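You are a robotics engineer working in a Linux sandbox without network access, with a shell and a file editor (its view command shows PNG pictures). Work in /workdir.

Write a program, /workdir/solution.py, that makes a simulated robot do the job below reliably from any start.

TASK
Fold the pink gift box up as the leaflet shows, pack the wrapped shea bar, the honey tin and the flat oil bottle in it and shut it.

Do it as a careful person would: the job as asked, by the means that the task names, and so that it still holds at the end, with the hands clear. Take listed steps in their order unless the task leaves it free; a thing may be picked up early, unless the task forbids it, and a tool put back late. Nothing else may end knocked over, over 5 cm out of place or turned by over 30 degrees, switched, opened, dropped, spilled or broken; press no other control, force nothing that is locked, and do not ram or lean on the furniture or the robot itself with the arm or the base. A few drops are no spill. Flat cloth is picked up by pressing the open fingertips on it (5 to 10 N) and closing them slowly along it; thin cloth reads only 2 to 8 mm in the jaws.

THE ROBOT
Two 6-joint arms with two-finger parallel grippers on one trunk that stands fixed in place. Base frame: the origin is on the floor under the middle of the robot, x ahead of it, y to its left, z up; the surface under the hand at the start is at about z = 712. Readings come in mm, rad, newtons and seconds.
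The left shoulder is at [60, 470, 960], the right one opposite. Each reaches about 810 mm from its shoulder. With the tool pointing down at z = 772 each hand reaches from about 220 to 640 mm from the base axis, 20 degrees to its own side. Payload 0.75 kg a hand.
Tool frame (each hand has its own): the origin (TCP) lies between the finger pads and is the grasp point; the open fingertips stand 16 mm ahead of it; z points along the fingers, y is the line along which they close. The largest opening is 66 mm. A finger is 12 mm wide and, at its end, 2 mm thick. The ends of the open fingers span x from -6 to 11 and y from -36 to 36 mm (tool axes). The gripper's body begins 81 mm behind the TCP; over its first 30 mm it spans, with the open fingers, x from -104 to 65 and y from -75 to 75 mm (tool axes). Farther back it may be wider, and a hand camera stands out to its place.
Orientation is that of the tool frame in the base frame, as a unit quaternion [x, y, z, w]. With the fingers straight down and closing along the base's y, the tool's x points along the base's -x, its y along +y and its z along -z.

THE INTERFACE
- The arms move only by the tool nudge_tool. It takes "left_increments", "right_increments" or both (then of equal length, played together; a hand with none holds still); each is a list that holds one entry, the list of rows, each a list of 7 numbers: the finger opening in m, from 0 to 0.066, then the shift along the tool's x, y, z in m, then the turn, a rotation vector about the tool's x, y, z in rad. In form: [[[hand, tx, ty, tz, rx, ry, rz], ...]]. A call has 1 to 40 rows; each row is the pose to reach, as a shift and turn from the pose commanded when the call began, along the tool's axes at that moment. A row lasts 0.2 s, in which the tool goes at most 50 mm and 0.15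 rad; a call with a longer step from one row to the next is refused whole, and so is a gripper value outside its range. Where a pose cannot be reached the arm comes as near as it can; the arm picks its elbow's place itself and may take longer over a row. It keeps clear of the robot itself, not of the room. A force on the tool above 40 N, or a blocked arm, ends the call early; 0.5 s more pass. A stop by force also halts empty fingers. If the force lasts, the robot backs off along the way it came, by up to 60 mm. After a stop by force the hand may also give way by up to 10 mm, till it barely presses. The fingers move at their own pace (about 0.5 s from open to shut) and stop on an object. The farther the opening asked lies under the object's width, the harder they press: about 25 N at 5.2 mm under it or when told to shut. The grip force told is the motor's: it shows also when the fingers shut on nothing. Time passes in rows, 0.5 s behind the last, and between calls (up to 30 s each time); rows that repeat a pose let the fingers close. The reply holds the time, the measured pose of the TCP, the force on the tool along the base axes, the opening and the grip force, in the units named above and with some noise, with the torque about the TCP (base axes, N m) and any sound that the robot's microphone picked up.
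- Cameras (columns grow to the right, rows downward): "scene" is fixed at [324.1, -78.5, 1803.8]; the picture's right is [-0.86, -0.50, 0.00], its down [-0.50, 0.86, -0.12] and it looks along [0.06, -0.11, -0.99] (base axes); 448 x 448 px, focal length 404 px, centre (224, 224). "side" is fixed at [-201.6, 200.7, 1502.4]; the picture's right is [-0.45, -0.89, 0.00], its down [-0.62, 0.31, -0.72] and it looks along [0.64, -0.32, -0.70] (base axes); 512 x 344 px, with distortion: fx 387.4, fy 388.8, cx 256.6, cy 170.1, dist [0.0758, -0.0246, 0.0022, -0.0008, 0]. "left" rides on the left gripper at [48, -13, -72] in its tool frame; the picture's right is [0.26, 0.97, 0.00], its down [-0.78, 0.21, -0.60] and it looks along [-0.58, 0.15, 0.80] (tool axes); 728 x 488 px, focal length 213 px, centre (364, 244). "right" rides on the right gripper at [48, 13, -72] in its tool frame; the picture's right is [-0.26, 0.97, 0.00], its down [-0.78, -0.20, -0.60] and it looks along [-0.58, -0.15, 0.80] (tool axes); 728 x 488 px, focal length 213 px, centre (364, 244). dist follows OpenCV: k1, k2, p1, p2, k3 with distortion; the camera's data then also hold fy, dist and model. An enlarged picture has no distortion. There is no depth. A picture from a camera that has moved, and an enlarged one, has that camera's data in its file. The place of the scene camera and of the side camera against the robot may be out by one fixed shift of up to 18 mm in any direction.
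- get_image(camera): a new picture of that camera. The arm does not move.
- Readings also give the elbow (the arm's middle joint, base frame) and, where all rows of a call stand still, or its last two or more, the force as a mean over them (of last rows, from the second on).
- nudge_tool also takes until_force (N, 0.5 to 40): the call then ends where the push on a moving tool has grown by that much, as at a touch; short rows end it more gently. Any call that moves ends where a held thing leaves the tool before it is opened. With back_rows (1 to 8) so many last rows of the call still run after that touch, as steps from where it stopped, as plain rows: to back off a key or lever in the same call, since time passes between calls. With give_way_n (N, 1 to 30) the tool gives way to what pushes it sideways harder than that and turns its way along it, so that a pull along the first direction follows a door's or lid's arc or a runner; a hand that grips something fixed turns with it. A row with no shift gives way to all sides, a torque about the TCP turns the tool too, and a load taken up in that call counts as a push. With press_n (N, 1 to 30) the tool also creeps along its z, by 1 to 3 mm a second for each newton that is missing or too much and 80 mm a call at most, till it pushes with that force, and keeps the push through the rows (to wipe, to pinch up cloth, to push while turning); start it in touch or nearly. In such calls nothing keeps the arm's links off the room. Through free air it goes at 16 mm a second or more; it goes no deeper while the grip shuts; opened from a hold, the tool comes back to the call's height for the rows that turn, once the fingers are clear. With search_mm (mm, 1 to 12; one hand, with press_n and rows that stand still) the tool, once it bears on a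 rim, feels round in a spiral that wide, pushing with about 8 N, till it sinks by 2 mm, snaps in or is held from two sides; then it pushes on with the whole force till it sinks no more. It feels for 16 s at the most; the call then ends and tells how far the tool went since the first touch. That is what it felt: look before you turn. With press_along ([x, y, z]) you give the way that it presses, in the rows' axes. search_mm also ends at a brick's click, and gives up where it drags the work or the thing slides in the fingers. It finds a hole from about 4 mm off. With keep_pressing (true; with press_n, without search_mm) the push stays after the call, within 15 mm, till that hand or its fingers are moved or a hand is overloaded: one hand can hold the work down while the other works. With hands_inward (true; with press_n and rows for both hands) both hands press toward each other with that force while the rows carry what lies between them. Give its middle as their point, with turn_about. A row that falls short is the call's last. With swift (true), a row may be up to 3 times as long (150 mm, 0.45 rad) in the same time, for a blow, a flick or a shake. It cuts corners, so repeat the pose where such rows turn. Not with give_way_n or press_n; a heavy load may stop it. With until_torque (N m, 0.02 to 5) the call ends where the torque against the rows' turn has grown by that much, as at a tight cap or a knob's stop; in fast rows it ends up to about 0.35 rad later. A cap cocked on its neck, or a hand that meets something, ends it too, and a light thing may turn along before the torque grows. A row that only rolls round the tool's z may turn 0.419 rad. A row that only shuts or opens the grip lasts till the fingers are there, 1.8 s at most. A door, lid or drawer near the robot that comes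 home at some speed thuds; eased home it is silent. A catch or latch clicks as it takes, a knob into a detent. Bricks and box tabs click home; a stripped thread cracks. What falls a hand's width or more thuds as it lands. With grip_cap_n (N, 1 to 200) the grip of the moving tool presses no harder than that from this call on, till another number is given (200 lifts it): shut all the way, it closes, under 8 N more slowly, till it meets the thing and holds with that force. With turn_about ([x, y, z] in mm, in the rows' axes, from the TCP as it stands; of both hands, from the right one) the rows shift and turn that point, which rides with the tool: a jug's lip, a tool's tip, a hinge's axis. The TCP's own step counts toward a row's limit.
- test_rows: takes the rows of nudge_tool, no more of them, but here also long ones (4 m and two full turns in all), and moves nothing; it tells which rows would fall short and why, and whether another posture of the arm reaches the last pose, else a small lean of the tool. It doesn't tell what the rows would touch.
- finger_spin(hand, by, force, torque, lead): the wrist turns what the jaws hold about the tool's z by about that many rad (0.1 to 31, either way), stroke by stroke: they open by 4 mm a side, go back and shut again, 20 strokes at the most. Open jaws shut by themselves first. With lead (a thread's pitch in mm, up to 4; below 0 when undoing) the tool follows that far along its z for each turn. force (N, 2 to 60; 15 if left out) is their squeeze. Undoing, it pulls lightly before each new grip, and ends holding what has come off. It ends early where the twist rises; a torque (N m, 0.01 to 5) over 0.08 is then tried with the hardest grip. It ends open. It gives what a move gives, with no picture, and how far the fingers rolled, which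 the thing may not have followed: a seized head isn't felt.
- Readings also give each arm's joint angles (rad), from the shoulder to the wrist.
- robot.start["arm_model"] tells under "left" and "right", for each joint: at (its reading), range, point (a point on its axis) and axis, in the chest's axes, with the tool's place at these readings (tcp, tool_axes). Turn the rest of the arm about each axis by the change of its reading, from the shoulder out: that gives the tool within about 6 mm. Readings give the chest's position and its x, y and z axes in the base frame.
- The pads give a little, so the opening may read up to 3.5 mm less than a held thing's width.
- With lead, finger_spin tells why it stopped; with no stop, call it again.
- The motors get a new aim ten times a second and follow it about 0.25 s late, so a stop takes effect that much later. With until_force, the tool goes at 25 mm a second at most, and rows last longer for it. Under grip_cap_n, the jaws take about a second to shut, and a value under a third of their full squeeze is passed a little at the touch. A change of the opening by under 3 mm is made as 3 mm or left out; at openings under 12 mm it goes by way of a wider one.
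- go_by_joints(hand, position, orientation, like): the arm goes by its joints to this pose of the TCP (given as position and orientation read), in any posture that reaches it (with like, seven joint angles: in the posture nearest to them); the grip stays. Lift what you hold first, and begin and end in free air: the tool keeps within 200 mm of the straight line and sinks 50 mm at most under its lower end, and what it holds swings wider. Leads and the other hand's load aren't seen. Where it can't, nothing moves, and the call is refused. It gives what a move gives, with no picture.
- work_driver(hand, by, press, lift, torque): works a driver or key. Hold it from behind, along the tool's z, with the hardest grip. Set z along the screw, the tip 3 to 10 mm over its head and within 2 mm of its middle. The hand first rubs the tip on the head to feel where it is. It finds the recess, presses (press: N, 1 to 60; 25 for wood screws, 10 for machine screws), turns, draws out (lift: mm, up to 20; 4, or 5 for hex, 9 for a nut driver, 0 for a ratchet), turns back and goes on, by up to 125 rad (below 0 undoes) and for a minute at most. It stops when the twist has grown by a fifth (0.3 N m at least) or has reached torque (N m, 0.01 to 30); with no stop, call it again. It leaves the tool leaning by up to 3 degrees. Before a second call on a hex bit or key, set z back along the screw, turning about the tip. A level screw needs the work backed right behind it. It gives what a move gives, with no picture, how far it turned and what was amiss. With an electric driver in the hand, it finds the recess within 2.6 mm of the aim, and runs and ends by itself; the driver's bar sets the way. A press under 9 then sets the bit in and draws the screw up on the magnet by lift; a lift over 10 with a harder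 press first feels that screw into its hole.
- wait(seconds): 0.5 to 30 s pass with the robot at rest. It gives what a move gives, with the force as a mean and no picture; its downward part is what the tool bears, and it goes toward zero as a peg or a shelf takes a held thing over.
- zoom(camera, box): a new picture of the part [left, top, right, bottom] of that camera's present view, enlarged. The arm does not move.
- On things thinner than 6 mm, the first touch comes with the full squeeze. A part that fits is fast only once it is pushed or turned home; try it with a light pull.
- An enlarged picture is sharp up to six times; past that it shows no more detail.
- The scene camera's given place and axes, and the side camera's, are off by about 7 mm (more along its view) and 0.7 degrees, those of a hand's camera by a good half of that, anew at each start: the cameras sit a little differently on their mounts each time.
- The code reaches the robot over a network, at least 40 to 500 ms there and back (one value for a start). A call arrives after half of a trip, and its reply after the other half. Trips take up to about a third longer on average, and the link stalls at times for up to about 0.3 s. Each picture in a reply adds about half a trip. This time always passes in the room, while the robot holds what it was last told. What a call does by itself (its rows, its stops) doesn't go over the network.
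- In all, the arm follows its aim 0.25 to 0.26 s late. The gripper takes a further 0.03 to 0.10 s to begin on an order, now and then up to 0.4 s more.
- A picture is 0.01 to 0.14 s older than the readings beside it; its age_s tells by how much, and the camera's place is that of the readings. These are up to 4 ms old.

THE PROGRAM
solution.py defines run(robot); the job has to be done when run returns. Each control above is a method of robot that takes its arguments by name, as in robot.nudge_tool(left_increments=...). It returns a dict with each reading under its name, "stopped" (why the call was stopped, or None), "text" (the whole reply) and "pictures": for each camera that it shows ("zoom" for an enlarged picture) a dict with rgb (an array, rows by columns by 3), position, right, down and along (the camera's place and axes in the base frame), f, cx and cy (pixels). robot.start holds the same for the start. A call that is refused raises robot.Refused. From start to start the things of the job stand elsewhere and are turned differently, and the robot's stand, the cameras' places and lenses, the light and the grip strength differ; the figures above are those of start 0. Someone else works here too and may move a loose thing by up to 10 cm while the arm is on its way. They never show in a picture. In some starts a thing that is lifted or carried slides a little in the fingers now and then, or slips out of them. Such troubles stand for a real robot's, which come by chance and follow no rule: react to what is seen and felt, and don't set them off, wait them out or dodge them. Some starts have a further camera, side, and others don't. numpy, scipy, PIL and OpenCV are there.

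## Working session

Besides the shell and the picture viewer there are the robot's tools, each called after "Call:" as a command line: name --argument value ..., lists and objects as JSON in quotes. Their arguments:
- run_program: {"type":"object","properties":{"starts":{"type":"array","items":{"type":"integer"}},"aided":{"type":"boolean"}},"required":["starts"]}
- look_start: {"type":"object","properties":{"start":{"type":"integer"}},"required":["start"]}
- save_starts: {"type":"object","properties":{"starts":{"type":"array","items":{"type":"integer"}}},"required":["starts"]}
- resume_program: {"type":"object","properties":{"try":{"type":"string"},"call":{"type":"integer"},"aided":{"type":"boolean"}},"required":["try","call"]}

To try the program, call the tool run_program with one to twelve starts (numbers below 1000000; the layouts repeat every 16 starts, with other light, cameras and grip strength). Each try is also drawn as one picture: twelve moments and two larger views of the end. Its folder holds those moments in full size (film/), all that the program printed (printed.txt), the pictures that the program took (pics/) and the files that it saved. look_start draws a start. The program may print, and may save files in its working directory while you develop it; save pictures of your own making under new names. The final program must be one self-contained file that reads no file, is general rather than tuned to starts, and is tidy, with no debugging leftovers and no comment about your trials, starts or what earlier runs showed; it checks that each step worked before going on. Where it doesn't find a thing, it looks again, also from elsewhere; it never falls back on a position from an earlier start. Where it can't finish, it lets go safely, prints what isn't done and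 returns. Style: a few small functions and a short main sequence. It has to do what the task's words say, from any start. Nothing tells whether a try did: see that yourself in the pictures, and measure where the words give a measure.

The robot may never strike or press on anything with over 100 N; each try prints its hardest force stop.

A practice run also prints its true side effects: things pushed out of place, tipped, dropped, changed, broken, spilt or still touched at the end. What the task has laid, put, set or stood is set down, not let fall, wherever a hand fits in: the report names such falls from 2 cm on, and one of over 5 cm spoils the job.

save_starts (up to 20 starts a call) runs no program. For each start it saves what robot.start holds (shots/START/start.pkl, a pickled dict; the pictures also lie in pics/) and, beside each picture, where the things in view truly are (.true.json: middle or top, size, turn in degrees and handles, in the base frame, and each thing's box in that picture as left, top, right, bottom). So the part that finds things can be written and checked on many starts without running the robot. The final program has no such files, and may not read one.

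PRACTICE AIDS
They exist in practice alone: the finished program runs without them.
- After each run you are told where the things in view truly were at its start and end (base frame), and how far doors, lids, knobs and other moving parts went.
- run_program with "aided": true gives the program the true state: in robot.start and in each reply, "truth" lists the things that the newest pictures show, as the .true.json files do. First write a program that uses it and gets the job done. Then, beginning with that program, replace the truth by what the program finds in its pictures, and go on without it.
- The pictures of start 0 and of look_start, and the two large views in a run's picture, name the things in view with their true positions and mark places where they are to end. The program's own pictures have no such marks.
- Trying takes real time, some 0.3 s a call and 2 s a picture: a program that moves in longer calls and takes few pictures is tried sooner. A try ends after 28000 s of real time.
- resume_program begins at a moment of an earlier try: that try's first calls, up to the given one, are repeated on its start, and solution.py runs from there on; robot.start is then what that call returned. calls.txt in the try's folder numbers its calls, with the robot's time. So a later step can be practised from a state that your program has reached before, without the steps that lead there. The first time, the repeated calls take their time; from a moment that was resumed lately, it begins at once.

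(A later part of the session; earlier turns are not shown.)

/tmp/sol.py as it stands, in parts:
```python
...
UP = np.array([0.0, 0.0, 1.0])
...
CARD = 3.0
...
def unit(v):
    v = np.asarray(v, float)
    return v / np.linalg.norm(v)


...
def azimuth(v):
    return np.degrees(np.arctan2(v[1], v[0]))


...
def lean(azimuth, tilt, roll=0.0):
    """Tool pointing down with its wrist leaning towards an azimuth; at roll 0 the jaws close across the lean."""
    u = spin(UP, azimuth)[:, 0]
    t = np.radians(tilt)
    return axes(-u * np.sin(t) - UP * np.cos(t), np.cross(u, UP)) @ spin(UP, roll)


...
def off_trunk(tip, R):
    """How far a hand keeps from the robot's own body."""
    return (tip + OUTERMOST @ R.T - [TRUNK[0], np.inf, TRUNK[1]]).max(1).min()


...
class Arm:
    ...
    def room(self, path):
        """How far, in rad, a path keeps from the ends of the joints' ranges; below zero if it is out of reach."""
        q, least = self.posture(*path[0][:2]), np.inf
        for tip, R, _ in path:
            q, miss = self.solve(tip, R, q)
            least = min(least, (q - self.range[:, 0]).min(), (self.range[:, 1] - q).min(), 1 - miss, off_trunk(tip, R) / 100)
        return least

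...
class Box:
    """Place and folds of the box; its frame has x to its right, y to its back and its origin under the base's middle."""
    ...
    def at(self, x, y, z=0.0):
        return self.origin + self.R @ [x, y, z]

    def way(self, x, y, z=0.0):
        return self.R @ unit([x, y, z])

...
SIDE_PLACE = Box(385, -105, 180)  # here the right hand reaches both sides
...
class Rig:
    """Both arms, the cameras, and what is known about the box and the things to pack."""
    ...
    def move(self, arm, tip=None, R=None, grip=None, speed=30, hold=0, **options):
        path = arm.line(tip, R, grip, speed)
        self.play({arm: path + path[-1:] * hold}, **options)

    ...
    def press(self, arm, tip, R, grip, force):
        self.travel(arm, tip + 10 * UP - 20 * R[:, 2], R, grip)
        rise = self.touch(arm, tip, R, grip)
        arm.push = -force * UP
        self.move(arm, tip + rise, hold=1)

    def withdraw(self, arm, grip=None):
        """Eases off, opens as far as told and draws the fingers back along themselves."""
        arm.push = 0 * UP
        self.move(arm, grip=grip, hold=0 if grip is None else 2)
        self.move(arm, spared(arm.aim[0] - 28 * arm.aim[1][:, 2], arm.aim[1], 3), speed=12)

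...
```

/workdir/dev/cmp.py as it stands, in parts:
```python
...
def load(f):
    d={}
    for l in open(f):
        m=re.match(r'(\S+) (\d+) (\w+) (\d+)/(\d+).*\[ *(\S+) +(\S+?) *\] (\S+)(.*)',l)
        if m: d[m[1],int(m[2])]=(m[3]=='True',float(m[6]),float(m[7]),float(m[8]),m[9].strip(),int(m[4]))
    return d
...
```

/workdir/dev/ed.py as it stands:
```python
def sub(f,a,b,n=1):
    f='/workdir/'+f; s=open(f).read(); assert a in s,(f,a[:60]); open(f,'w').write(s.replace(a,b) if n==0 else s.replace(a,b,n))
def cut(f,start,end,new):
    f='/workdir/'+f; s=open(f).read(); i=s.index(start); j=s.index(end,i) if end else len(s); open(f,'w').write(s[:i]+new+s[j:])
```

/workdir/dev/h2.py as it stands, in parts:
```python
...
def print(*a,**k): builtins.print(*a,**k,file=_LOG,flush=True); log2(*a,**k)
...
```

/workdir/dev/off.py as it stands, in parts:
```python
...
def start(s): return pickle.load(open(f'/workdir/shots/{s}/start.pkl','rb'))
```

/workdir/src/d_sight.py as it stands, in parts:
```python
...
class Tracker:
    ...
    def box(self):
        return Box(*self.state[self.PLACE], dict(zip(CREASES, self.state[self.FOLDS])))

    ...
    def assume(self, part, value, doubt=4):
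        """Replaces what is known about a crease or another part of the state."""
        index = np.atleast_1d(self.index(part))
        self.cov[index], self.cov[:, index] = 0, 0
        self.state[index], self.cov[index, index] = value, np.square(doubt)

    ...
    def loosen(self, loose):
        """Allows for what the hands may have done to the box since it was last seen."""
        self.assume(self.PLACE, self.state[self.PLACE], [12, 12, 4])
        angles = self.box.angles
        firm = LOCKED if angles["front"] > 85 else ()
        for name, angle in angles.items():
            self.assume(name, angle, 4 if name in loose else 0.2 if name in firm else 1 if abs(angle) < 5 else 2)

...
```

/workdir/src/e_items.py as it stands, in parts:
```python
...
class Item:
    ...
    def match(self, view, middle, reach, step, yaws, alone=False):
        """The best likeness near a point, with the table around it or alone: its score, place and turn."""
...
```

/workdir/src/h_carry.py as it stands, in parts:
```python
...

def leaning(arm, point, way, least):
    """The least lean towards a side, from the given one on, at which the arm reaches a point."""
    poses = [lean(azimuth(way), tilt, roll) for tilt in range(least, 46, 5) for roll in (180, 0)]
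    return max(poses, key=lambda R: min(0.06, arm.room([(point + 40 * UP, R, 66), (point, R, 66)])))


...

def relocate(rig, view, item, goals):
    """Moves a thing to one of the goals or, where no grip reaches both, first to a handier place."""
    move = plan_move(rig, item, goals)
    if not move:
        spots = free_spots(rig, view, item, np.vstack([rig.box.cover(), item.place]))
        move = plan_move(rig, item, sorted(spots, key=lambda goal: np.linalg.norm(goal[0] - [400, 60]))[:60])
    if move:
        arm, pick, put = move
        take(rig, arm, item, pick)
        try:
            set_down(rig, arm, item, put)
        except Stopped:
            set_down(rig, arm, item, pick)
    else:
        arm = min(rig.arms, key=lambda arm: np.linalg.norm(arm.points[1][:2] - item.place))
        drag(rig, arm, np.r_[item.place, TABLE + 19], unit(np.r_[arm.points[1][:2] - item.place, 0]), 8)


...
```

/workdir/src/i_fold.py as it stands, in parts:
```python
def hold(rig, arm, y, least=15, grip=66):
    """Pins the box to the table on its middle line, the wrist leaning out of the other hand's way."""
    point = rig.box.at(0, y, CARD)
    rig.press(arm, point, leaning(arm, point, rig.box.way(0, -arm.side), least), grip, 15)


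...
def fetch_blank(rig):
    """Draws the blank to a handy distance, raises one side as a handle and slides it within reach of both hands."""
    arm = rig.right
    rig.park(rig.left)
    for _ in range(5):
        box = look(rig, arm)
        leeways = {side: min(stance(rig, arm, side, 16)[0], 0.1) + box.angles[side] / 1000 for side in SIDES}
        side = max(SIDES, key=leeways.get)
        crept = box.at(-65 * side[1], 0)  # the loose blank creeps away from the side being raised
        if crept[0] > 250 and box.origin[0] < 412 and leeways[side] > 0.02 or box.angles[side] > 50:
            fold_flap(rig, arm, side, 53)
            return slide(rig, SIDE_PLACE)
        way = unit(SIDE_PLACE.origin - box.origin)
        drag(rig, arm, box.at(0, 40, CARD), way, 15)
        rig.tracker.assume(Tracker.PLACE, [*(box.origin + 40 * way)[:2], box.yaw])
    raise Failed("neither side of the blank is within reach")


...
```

```bash
cd /workdir && awk '$1>=218 && $1<=236' runs/084_start33/log2.txt | cut -c1-190; echo; awk '$1>=548 && $1<=558' runs/084_start43/log2.txt | cut -c1-190; echo; awk '$1>=66 && $1<=108' runs/084_start48/log2.txt | grep -v let_go| cut -c1-190
```

```text
219 R 597s release/crease [50.7 -1.3 16.7] e [ 2.  -1.3  2. ] F [-3 -1 -1] w 29.5 1N RFE=-16 RBE=-16
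220 R 599s release/crease [63.3 -0.7 30.3] e [-0.4 -0.7  1.2] F [ 4  4 -2] w 66.0 0N (392 -102 714 y180 t0) RS=90 RFE=-11 RBE=-11
221 R 600s release/crease [51.  -0.3 70.5] e [-0.8 -0.3  0.6] F [ 0  1 -2] w 66.0 0N RS=86
222 R 604s travel/view_of [-58.5  43.7 153.2] e [-2.1  0.2  1.9] F [ 1  1 -2] w 15.0 0N 
224 R 608s travel/view_of [177.5  35.9 343.6] e [ 2.4  0.3 -0.5] F [1 6 1] w 0.0 0N 
221 608s look right RS (391 -101 y180) err [-0.8  0.6] 0.3 RS=87/86 RFE=-0/-11 RBE=0/-11
226 R 612s travel/view_of [ 46.1  14.3 258.5] e [-0.4  0.9 -1.7] F [2 3 0] w 0.0 0N 
228 R 616s travel/view_of [-146.   109.5  223.3] e [-0.6  1.2 -1. ] F [-4 -2  0] w 0.0 0N 
225 616s look right LS (392 -102 y180) err [ 0.5 -0.1] 0.1 RFE=-0/-11 RBE=0/-11 LS=-2/0
230 R 619s travel/pin [-107.2   21.7   16.6] e [ 2.5 -0.3 -1.5] F [-5 -3  2] w 66.0 0N 
231 R 620s touch/pin [-109.2   20.9    9.6] e [ 0.4 -1.1 -0.3] F [-6 -4  1] w 66.0 0N 
232 R 621s touch/pin [-108.5   21.8    3.5] e [ 1.2 -0.2  0.6] F [-6 -4 12] w 65.5 0N 
233 R 623s pin/stroke [-104.    23.9    3.3] e [-2.3  1.9  0.1] F [ 6  3 -2] w 66.0 0N 
234 R 624s pin/stroke [-104.3   24.2    1.9] e [-1.3  2.2  0. ] F [ 1  0 28] w 65.5 0N (392 -102 713 y180 t0)
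235 R 628s stroke/fold_flap [-96.7  27.2  18. ] e [0. 0. 0.] F [1 0 0] w 49.0 0N (387 -103 714 y179 t0) LS=15
229 stroke right LS 0 RAISED Stopped('stopped in row 11 (left hand): the force on the tool passed its limit at 40 N (the readings are from after the  (387 -103 714 y179 t0) LS=15 RS=86 RFE=-
236 L 629s let_go/attempt [   3.  -147.8    8.7] e [-0.4  0.  -0.7] F [ 3 -3 -2] w 65.8 0N 

548 R 1273s travel/view_of [218.6 154.2 213.1] e [-0.1 -0.2 -1.3] F [0 4 1] w 0.0 4N 
550 R 1278s travel/pin [ 95.7 200.8  17.3] e [-0.6  0.8 -1.1] F [ 0 -1  2] w 66.0 0N 
551 R 1279s touch/pin [ 96.5 201.    8.1] e [ 0.1  1.  -1.8] F [-1 -2  1] w 66.0 0N 
552 R 1280s touch/pin [ 97.6 202.2   4.5] e [1.2 2.2 1.6] F [-3 -4 21] w 66.0 0N 
553 R 1281s pin/stroke [ 97.4 201.6   3.8] e [ 9.   1.6 -0.4] F [-9 -6 14] w 66.0 0N 
554 R 1282s pin/stroke [ 97.5 201.8   3.2] e [1.1 1.8 0.3] F [ 2  0 26] w 65.5 0N 
555 R 1285s stroke/fold_flap [ 87.7 201.9  17.5] e [ 1.6  1.9 -1.2] F [-8 -7 30] w 50.6 9N RW=45
556 R 1286s release/stroke [ 90.5 201.6  20.5] e [0. 0. 0.] F [ 1  0 -1] w 55.2 0N RW=17
549 stroke right RW 0 RAISED Stopped('stopped in row 1 (right hand): the force on the tool passed its limit at 43 N (the readings are from after the  (389 -13 713 y-180 t0) LS=89 RS=89 LFE=9
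557 L 1287s let_go/attempt [-0.2 -1.8  7.7] e [ 0.3 -0.1 -1.2] F [ 3 -4 -2] w 66.0 0N 
558 L 1289s let_go/attempt [ 0.7 -6.1 40.1] e [ 1.2 -0.6 -3.3] F [ 3 -4 -3] w 66.0 0N (389 -13 714 y-180 t0)

67 R 195s travel/press [ 3.8 44.  32.1] e [ 0.4  0.1 -0.2] F [-2 -2  2] w 20.1 0N 
68 R 196s touch/press [ 1.2 41.2  9.9] e [ 1.2  1.2 -0.1] F [-1 -2  2] w 20.1 0N 
69 R 197s touch/press [ 1.3 41.7  5.8] e [1.3 1.7 2.8] F [-4 -8 21] w 20.1 0N 
70 R 198s press/drag [ 1.4 41.5  5.8] e [1.4 1.5 0. ] F [ 2 -1 22] w 20.1 0N 
71 R 200s drag/fetch_blank [-4.7 37.3  6.1] e [0. 0. 0.] F [2 2 2] w 20.1 0N (274 -173 713 y-177 t0) LFE=1 RFE=1 FW=1
66 drag right   15 RAISED Stopped('stopped in row 4 (right hand): the force on the tool passed its limit at 41 N (the readings are from after the  (274 -173 713 y-177 t0) LFE=1 RFE=1 FW=1
76 R 213s travel/park [ 18.6 223.8 286.8] e [ 1.6  1.1 -1.2] F [ 0  0 -1] w 66.1 0N 
78 R 215s travel/park [ 16.5 223.2 289.2] e [-0.5  0.5  1.2] F [-2  0 -1] w 66.1 0N 
79 R 218s travel/view_of [-47.6  45.7 311.4] e [-0.3 -0.6  0.2] F [-3 -3 -2] w 25.8 0N 
78 218s look right (272 -173 y183) err [-1.3  0.7] -0.0
81 R 225s travel/press [ 4.3 45.5 32.8] e [0.8 1.7 0.4] F [-1 -2  1] w 20.1 0N 
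82 R 226s touch/press [ 0.1 41.3  9.2] e [ 0.1  1.3 -0.8] F [-1 -3  2] w 20.1 0N 
83 R 227s touch/press [ 0.5 42.   6. ] e [0.5 2.  3. ] F [-5 -8 20] w 20.1 0N (274 -174 713 y-177 t0)
84 R 228s press/drag [ 0.7 41.8  6. ] e [0.7 1.8 0. ] F [ 2 -1 21] w 20.1 0N 
85 R 230s drag/fetch_blank [-5.7 37.2  6.3] e [0. 0. 0.] F [3 2 1] w 19.8 0N (280 -169 713 y-177 t0)
80 drag right   15 RAISED Stopped('stopped in row 4 (right hand): the force on the tool passed its limit at 40 N (the readings are from after the  (280 -169 713 y-177 t0) LFE=1 RFE=1 FW=1
90 L 239s travel/park [ -17.2 -574.1  287.9] e [-0.1 -0.9 -0.1] F [0 1 1] w 65.4 0N 
92 L 241s travel/park [ -16.6 -573.7  286.8] e [ 0.6 -0.5 -1.2] F [0 1 0] w 65.4 0N 
93 R 247s travel/park [ 24.3 225.9 288.8] e [-0.2  0.1  0.8] F [ 0  0 -2] w 66.1 0N 
95 R 249s travel/park [ 22.2 226.  290.8] e [-2.3  0.2  2.8] F [1 2 0] w 66.1 0N 
96 R 252s travel/view_of [-47.7 -65.6 296.6] e [ 0.7 -1.6  0. ] F [ 0 -2  0] w 0.0 14N 
95 252s look right (278 -169 y183) err [-1.7  1.1] 0.2
98 R 259s travel/press [ 2.7 45.8 31.8] e [-0.9  2.  -0.5] F [-3 -2  2] w 20.1 0N 
99 R 260s touch/press [-0.4 42.7  8.7] e [-0.4  2.7 -1.3] F [-1 -3  2] w 20.1 0N 
100 R 262s touch/press [-0.2 42.6  5.9] e [-0.2  2.6  2.9] F [-7 -8 21] w 20.1 0N 
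101 R 263s press/drag [ 0.  42.5  5.9] e [0.  2.5 0. ] F [ 0  1 19] w 20.1 0N 
102 R 265s drag/fetch_blank [-36.3  16.9   6.1] e [12.2  2.8  0.2] F [-11  -8  32] w 19.8 0N (314 -143 713 y-176 t0) LFE=0
103 R 266s withdraw/drag [-49.7  12.7   9. ] e [-1.1 -1.5  3.1] F [-1 -2 -2] w 20.1 0N (318 -141 713 y-176 t0)
104 R 267s withdraw/drag [-44.5  19.3  32.8] e [-1.  -0.  -0.1] F [ 2  2 -2] w 20.1 0N 
97 267s drag right   15  w20.1
105 R 270s travel/view_of [ 46.2   3.7 310.5] e [-0.8  0.3 -1.1] F [ 1  0 -3] w 0.0 0N 
104 270s look right (316 -139 y184) err [-1.9  1.1] 0.0
107 R 273s travel/view_of [ 47.7  18.6 258.9] e [ 0.3  0.5 -1.5] F [ 0 -1  1] w 0.0 0N 
106 281s look right LS (316 -139 y184) err [-1.6  1.7] -0.2 LS=-1/0
```

```bash
cd /workdir && cat > dev/folds.py <<'E'
import re,glob,sys
for f in sorted(glob.glob('runs/%s*/log.txt'%sys.argv[1])):
    L=open(f).read().split('\n'); s=''; last=None
    for l in L:
        m=re.match(r'\d+ \d+s look \w+ (\w+) \(.* \1=(-?\d+)(?:/(-?\d+))?',l)
        if m and m[1] in('LS','RS','LW','RW','FLAP','IW'):
            if m[1]!=last: s+=' | '+m[1]; last=m[1]
            s+=' '+(m[3] or m[2])
        m=re.match(r'\d+ \d+s (stroke|crease)',l)
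        if m and last: s+=m[1][0]
    print(f.split('/')[1][-7:],s)
E
python3 dev/folds.py 084
```

```text
start33  | RS 0s 12s 20s 26s 34s 58 58c 82c 86 | LS 0 | RS 86c 87 | LS 15s 26s 45s 62c 81c 85 | IW 0s 6s 11s 16s 19s 25s 32 | RW 0s 20s 44s 60c 86 | LW 0s 16s 38s 63c 90 | FLAP 0s 22s 64c 73
start35  | LS 0s 15s 27s 36s 60 | RS 0s 17s 28s 60c 81c 85 | LS 60c 80c 84 | IW 0s 6s 11s 15s 18s 22s 27 | RW 0s 17s 32s 59c 89 | LW 0s 12s 30s 58c 90 | FLAP 0s 20s 32s 58c 76
start36  | RS 0s 13s 20s 30s 59 59c 81c 86 | LS 1s 11s 24s 61c 81c 84 | IW 0s 6s 10s 14s 17s 21s 26s 28 | RW 0s 4s 23s 56c 90 | LW 0s 1s 8s 27s 58c 89 | FLAP 0s 21s 38s 61c 76
start37  | RS 0s 12s 21s 27s 36s 58 58c 80c 85c 86 | LS 0s 16s 28s 60c 81c 84 | IW 0s 5s 8s 15s 19s 22s 25s 30 | RW 0s 19s 37s 60c 91 | LW 0s 4s 23s 59c 90 | FLAP 0s 20s 44s 62c 75
start38  | LS -0s 15s 26s 62 | RS 0s 16s 27s 61c 82c 86 | LS 62c 81c 84 | IW 0s 6s 10s 15s 19s 24 | RW 0s 19s 33s 62c 89 | LW 0s 7s 26s 58c 89 | FLAP 0s 21s 42s 60c 76
start41  | LS 0s 2s 17s 26s 60 | RS 0s 16s 28s 60c 82c 86 | LS 59c 80c 84 | IW 0s 6s 11s 16s 20s 25 | RW 0s 20s 38s 61c 90 | LW 0s 3s 21s 41s 59c 86 | FLAP 0s 20s 38s 61c 75
start43  | RS 0s 14s 23s 35s 60 60c 81c 86 | LS 1s 15s 25s 59c 80c 84 | IW 0s 5s 8s 13s 16s 20s 25s 28 | RW 0 17s 32s 61c 89 | LW 0s 14s 29s 59c 92 | FLAP 0s 20s 62c 75
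start44 
start47  | LS 0s 16s 26s 39s 59 | RS 1s 17s 28s 60c 82c 86 | LS 59c 79c 84 | IW 0s 5s 9s 13s 16s 21s 25 | RW 0s 20s 37s 60c 89 | LW 0s 12s 30s 58c 90 | FLAP 0s 22s 42s 61c 76
start48  | LS 0s 14s 25s 32s 62 | RS 0s 17s 28s 60c 81c 85 | LS 61c 82c 85 | IW 0s 6s 10s 14s 17s 21s 26 | RW 0s 18s 34s 59c 88 | LW 0s 9s 27s 58c 89 | FLAP 0s 19s 33s 64c 76
```

```bash
cd /workdir && python3 - <<'E'
import sys; sys.path.insert(0,'dev')
from ed import *
f='src/h_carry.py'
cut(f,'def leaning(','def relocate','''def leaning(arm, point, ways, least):
    """The least lean from the given one on, towards the first side that allows it, at which the arm reaches a point."""
    poses = [lean(azimuth(way), tilt, roll) for way in ways for tilt in range(least, 46, 5) for roll in (180, 0)]
    return max(poses, key=lambda R: min(0.06, arm.room([(point + 40 * UP, R, 66), (point, R, 66)])))


def drag(rig, arm, point, way, force):
    """Slides what lies under a point a little way along the table, with the fingertips pressed on it and trailing."""
    rig.press(arm, point, leaning(arm, point, (way, arm.points[1] - point), 15), 20, force)
    rig.move(arm, arm.aim[0] + 55 * way, speed=8)
    rig.withdraw(arm)


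''')
f='src/i_fold.py'
sub(f,'leaning(arm, point, rig.box.way(0, -arm.side), least)','leaning(arm, point, [rig.box.way(0, -arm.side)], least)')
sub(f,'[*(box.origin + 40 * way)[:2], box.yaw])','[*(box.origin + 45 * way)[:2], box.yaw], [30, 30, 8])')
f='src/d_sight.py'
sub(f,'''        self.assume(self.PLACE, self.state[self.PLACE], [12, 12, 4])
        angles''','''        self.assume(self.PLACE, self.state[self.PLACE], np.maximum(self.cov.diagonal()[self.PLACE] ** 0.5, [12, 12, 4]))
        angles''')
E
cat src/*.py > /tmp/sol.py; cat > /tmp/t10.py <<'E'
import pickle,sys; sys.path.insert(0,'/tmp')
from sol import *
class B: start=pickle.load(open('/workdir/runs/084_start44/start.pkl','rb'))
g=Rig(B); a=g.right
for x,y,yaw in((268,-178,-177),(285,-49,142),(463,-35,-170),(469,-172,-174),(428,-141,-144),(432,-93,178),(250,-100,90),(260,0,0),(500,50,180),(520,-250,180)):
    b=Box(x,y,yaw); p=b.at(0,40,CARD); way=unit(SIDE_PLACE.origin-b.origin); R=leaning(a,p,(way,a.points[1]-p),15)
    print(x,y,'way %.0f lean %.0f tilt %.0f room %.2f end %.2f'%(azimuth(way),azimuth(-R[:,2]),np.degrees(np.arccos(-R[2,2])),a.room([(p,R,0)]),a.room([(p,R,0),(p+55*way,R,0)])), 'trunk %.0f'%off_trunk(p,R))
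E
python3 /tmp/t10.py
```

```text
268 -178 way 32 lean 32 tilt 15 room 0.45 end 0.45 trunk 45
285 -49 way -29 lean -29 tilt 15 room 0.35 end 0.35 trunk 35
463 -35 way -138 lean -138 tilt 15 room 0.28 end 0.28 trunk 207
469 -172 way 141 lean 141 tilt 15 room 0.40 end 0.40 trunk 174
428 -141 way 140 lean 140 tilt 15 room 0.37 end 0.37 trunk 154
432 -93 way -166 lean -166 tilt 15 room 0.32 end 0.22 trunk 109
250 -100 way -2 lean -2 tilt 25 room 0.14 end 0.14 trunk 14
260 0 way -40 lean -40 tilt 15 room 0.23 end 0.23 trunk 34
500 50 way -127 lean -127 tilt 25 room 0.09 end 0.09 trunk 226
520 -250 way 133 lean 133 tilt 15 room 0.39 end 0.39 trunk 231
```

```bash
cd /workdir && ls; ls runs | head -20; ls runs/001_*/pics runs/002_*/pics 2>/dev/null | head -40; grep -il leaflet dev/* 2>/dev/null; ls /tmp/*leaf* notes* 2>/dev/null
```

```text
__pycache__
dev
pics
runs
shots
solution.py
src
start0
002_start0
003_start15
004_start15
005_start15
005_start3
006_start15
006_start3
007_start15
008_start15
009_start15
010_start15
011_start15
012_start15
013_start15
014_start15
015_start15
016_start15
017_start15
018_start15
019_start15
runs/002_start0/pics:
000_left.json
000_left.png
000_right.json
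000_right.png
000_scene.json
000_scene.png
000_side.json
000_side.png
001_zoom.json
001_zoom.png
002_zoom.json
002_zoom.png
003_zoom.json
003_zoom.png
004_zoom.json
004_zoom.png
005_zoom.json
005_zoom.png
006_zoom.json
006_zoom.png
007_zoom.json
007_zoom.png
008_zoom.json
008_zoom.png
/tmp/leaf.png
```

View /tmp/leaf.png

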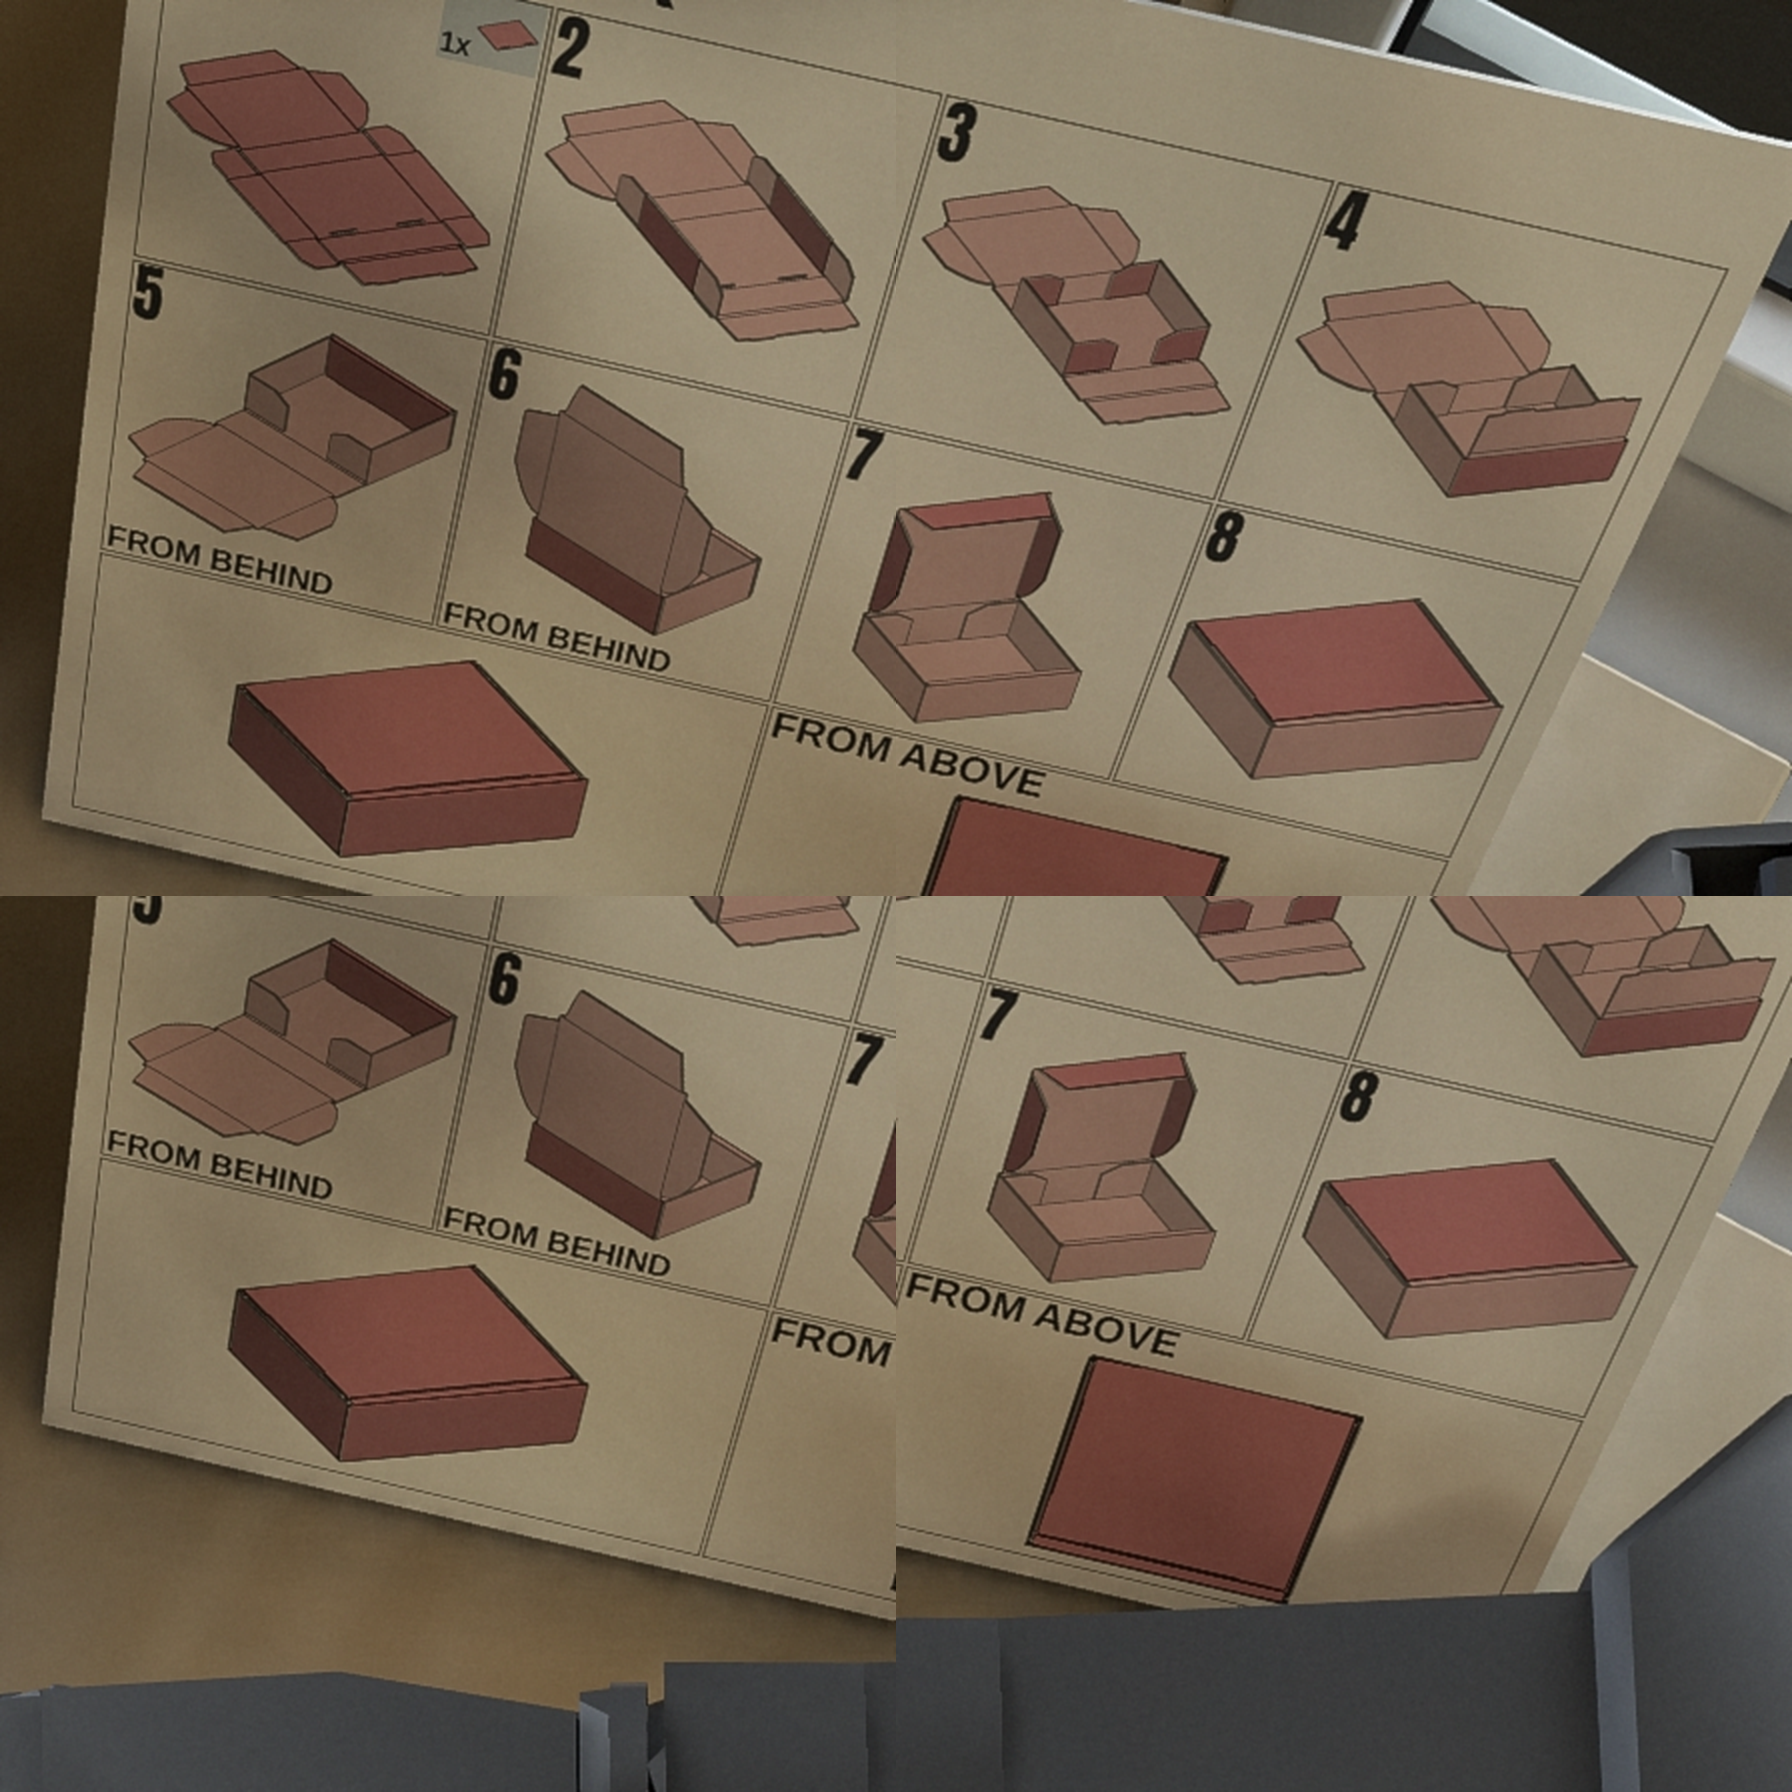

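```bash
cd /workdir && python3 - <<'E'
import ast,glob,re
src=''.join(open(f).read() for f in sorted(glob.glob('src/*.py')))
t=ast.parse(src)
names=[n.name for n in ast.walk(t) if isinstance(n,(ast.FunctionDef,ast.ClassDef))]+[x.id for n in t.body if isinstance(n,ast.Assign) for x in ast.walk(n.targets[0]) if isinstance(x,ast.Name)]
print('unused',[n for n in names if len(re.findall(r'\b%s\b'%n,src))<2])
print('no doc',[n.name for n in ast.walk(t) if isinstance(n,(ast.FunctionDef,ast.ClassDef)) and not ast.get_docstring(n)])
print('long',[(n.name,n.end_lineno-n.lineno+1) for n in ast.walk(t) if isinstance(n,ast.FunctionDef) and n.end_lineno-n.lineno>19])
print('wide',sum(len(l)>125 for l in src.split('\n')),max(map(len,src.split('\n'))))
attrs={n.attr for n in ast.walk(t) if isinstance(n,ast.Attribute) and isinstance(n.ctx,ast.Store)}
print('unread attrs',[a for a in attrs if not any(isinstance(n,ast.Attribute) and n.attr==a and isinstance(n.ctx,ast.Load) for n in ast.walk(t))])
for i,l in enumerate(src.split('\n')):
    if len(l)>125: print(i+1,len(l),l.strip()[:60])
E
python3 -m pyflakes /tmp/sol.py 2>&1 | head
```

```text
unused ['swung']
no doc ['unit', 'along', 'azimuth', 'turn', 'turn_of', 'spin', 'axes', 'mirrored', 'sample', 'oblong', 'disc', 'gifts', 'fold_sides', 'fold_ears', 'lock_front', 'crease_lid', 'raise_back', 'pack', 'shut_lid', 'run', '__init__', 'update', 'true_chain', 'trail', '__init__', 'at', 'way', 'rims', 'near', '__init__', 'project', 'shadow', '__init__', 'box', 'index', 'place', '__init__', 'likeness', 'in_place', 'footprint', '__init__', 'box', 'other', 'call', 'move', 'press', 'park', 'picture', 'passes', 'on_flap', 'half', 'merit']
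long [('blank', 22), ('shut_lid', 22), ('outline', 28), ('fit', 23), ('play', 24)]
wide 8 132
unread attrs []
15 127 OUTERMOST = np.vstack([BODY, [(3, -42, 16), (3, 42, 16), (-1
512 127 return sum(cv2.sumElems(view.evidence * view.shadow(box))[0]
527 128 across *= np.sign((across * out).sum(1, keepdims=True)) / np
656 127 Item("honey tin", (1, -26), 1, tin, (tin, (175, 170, 165)), 
936 131 merits = [min(arm.room([pose, (pose[0] + 60 * UP, *pose[1:])
1192 128 axes([-sx, 0, 0], UP) @ roll), 0) for share in np.linspace(0
1279 130 down = [rolling(box, *stage) for stage in through([(82, 98, 
1283 132 return [(tip - far * R[:, 2], R, grip) for far in (55, 40, 3
python3.13: No module named pyflakes
```

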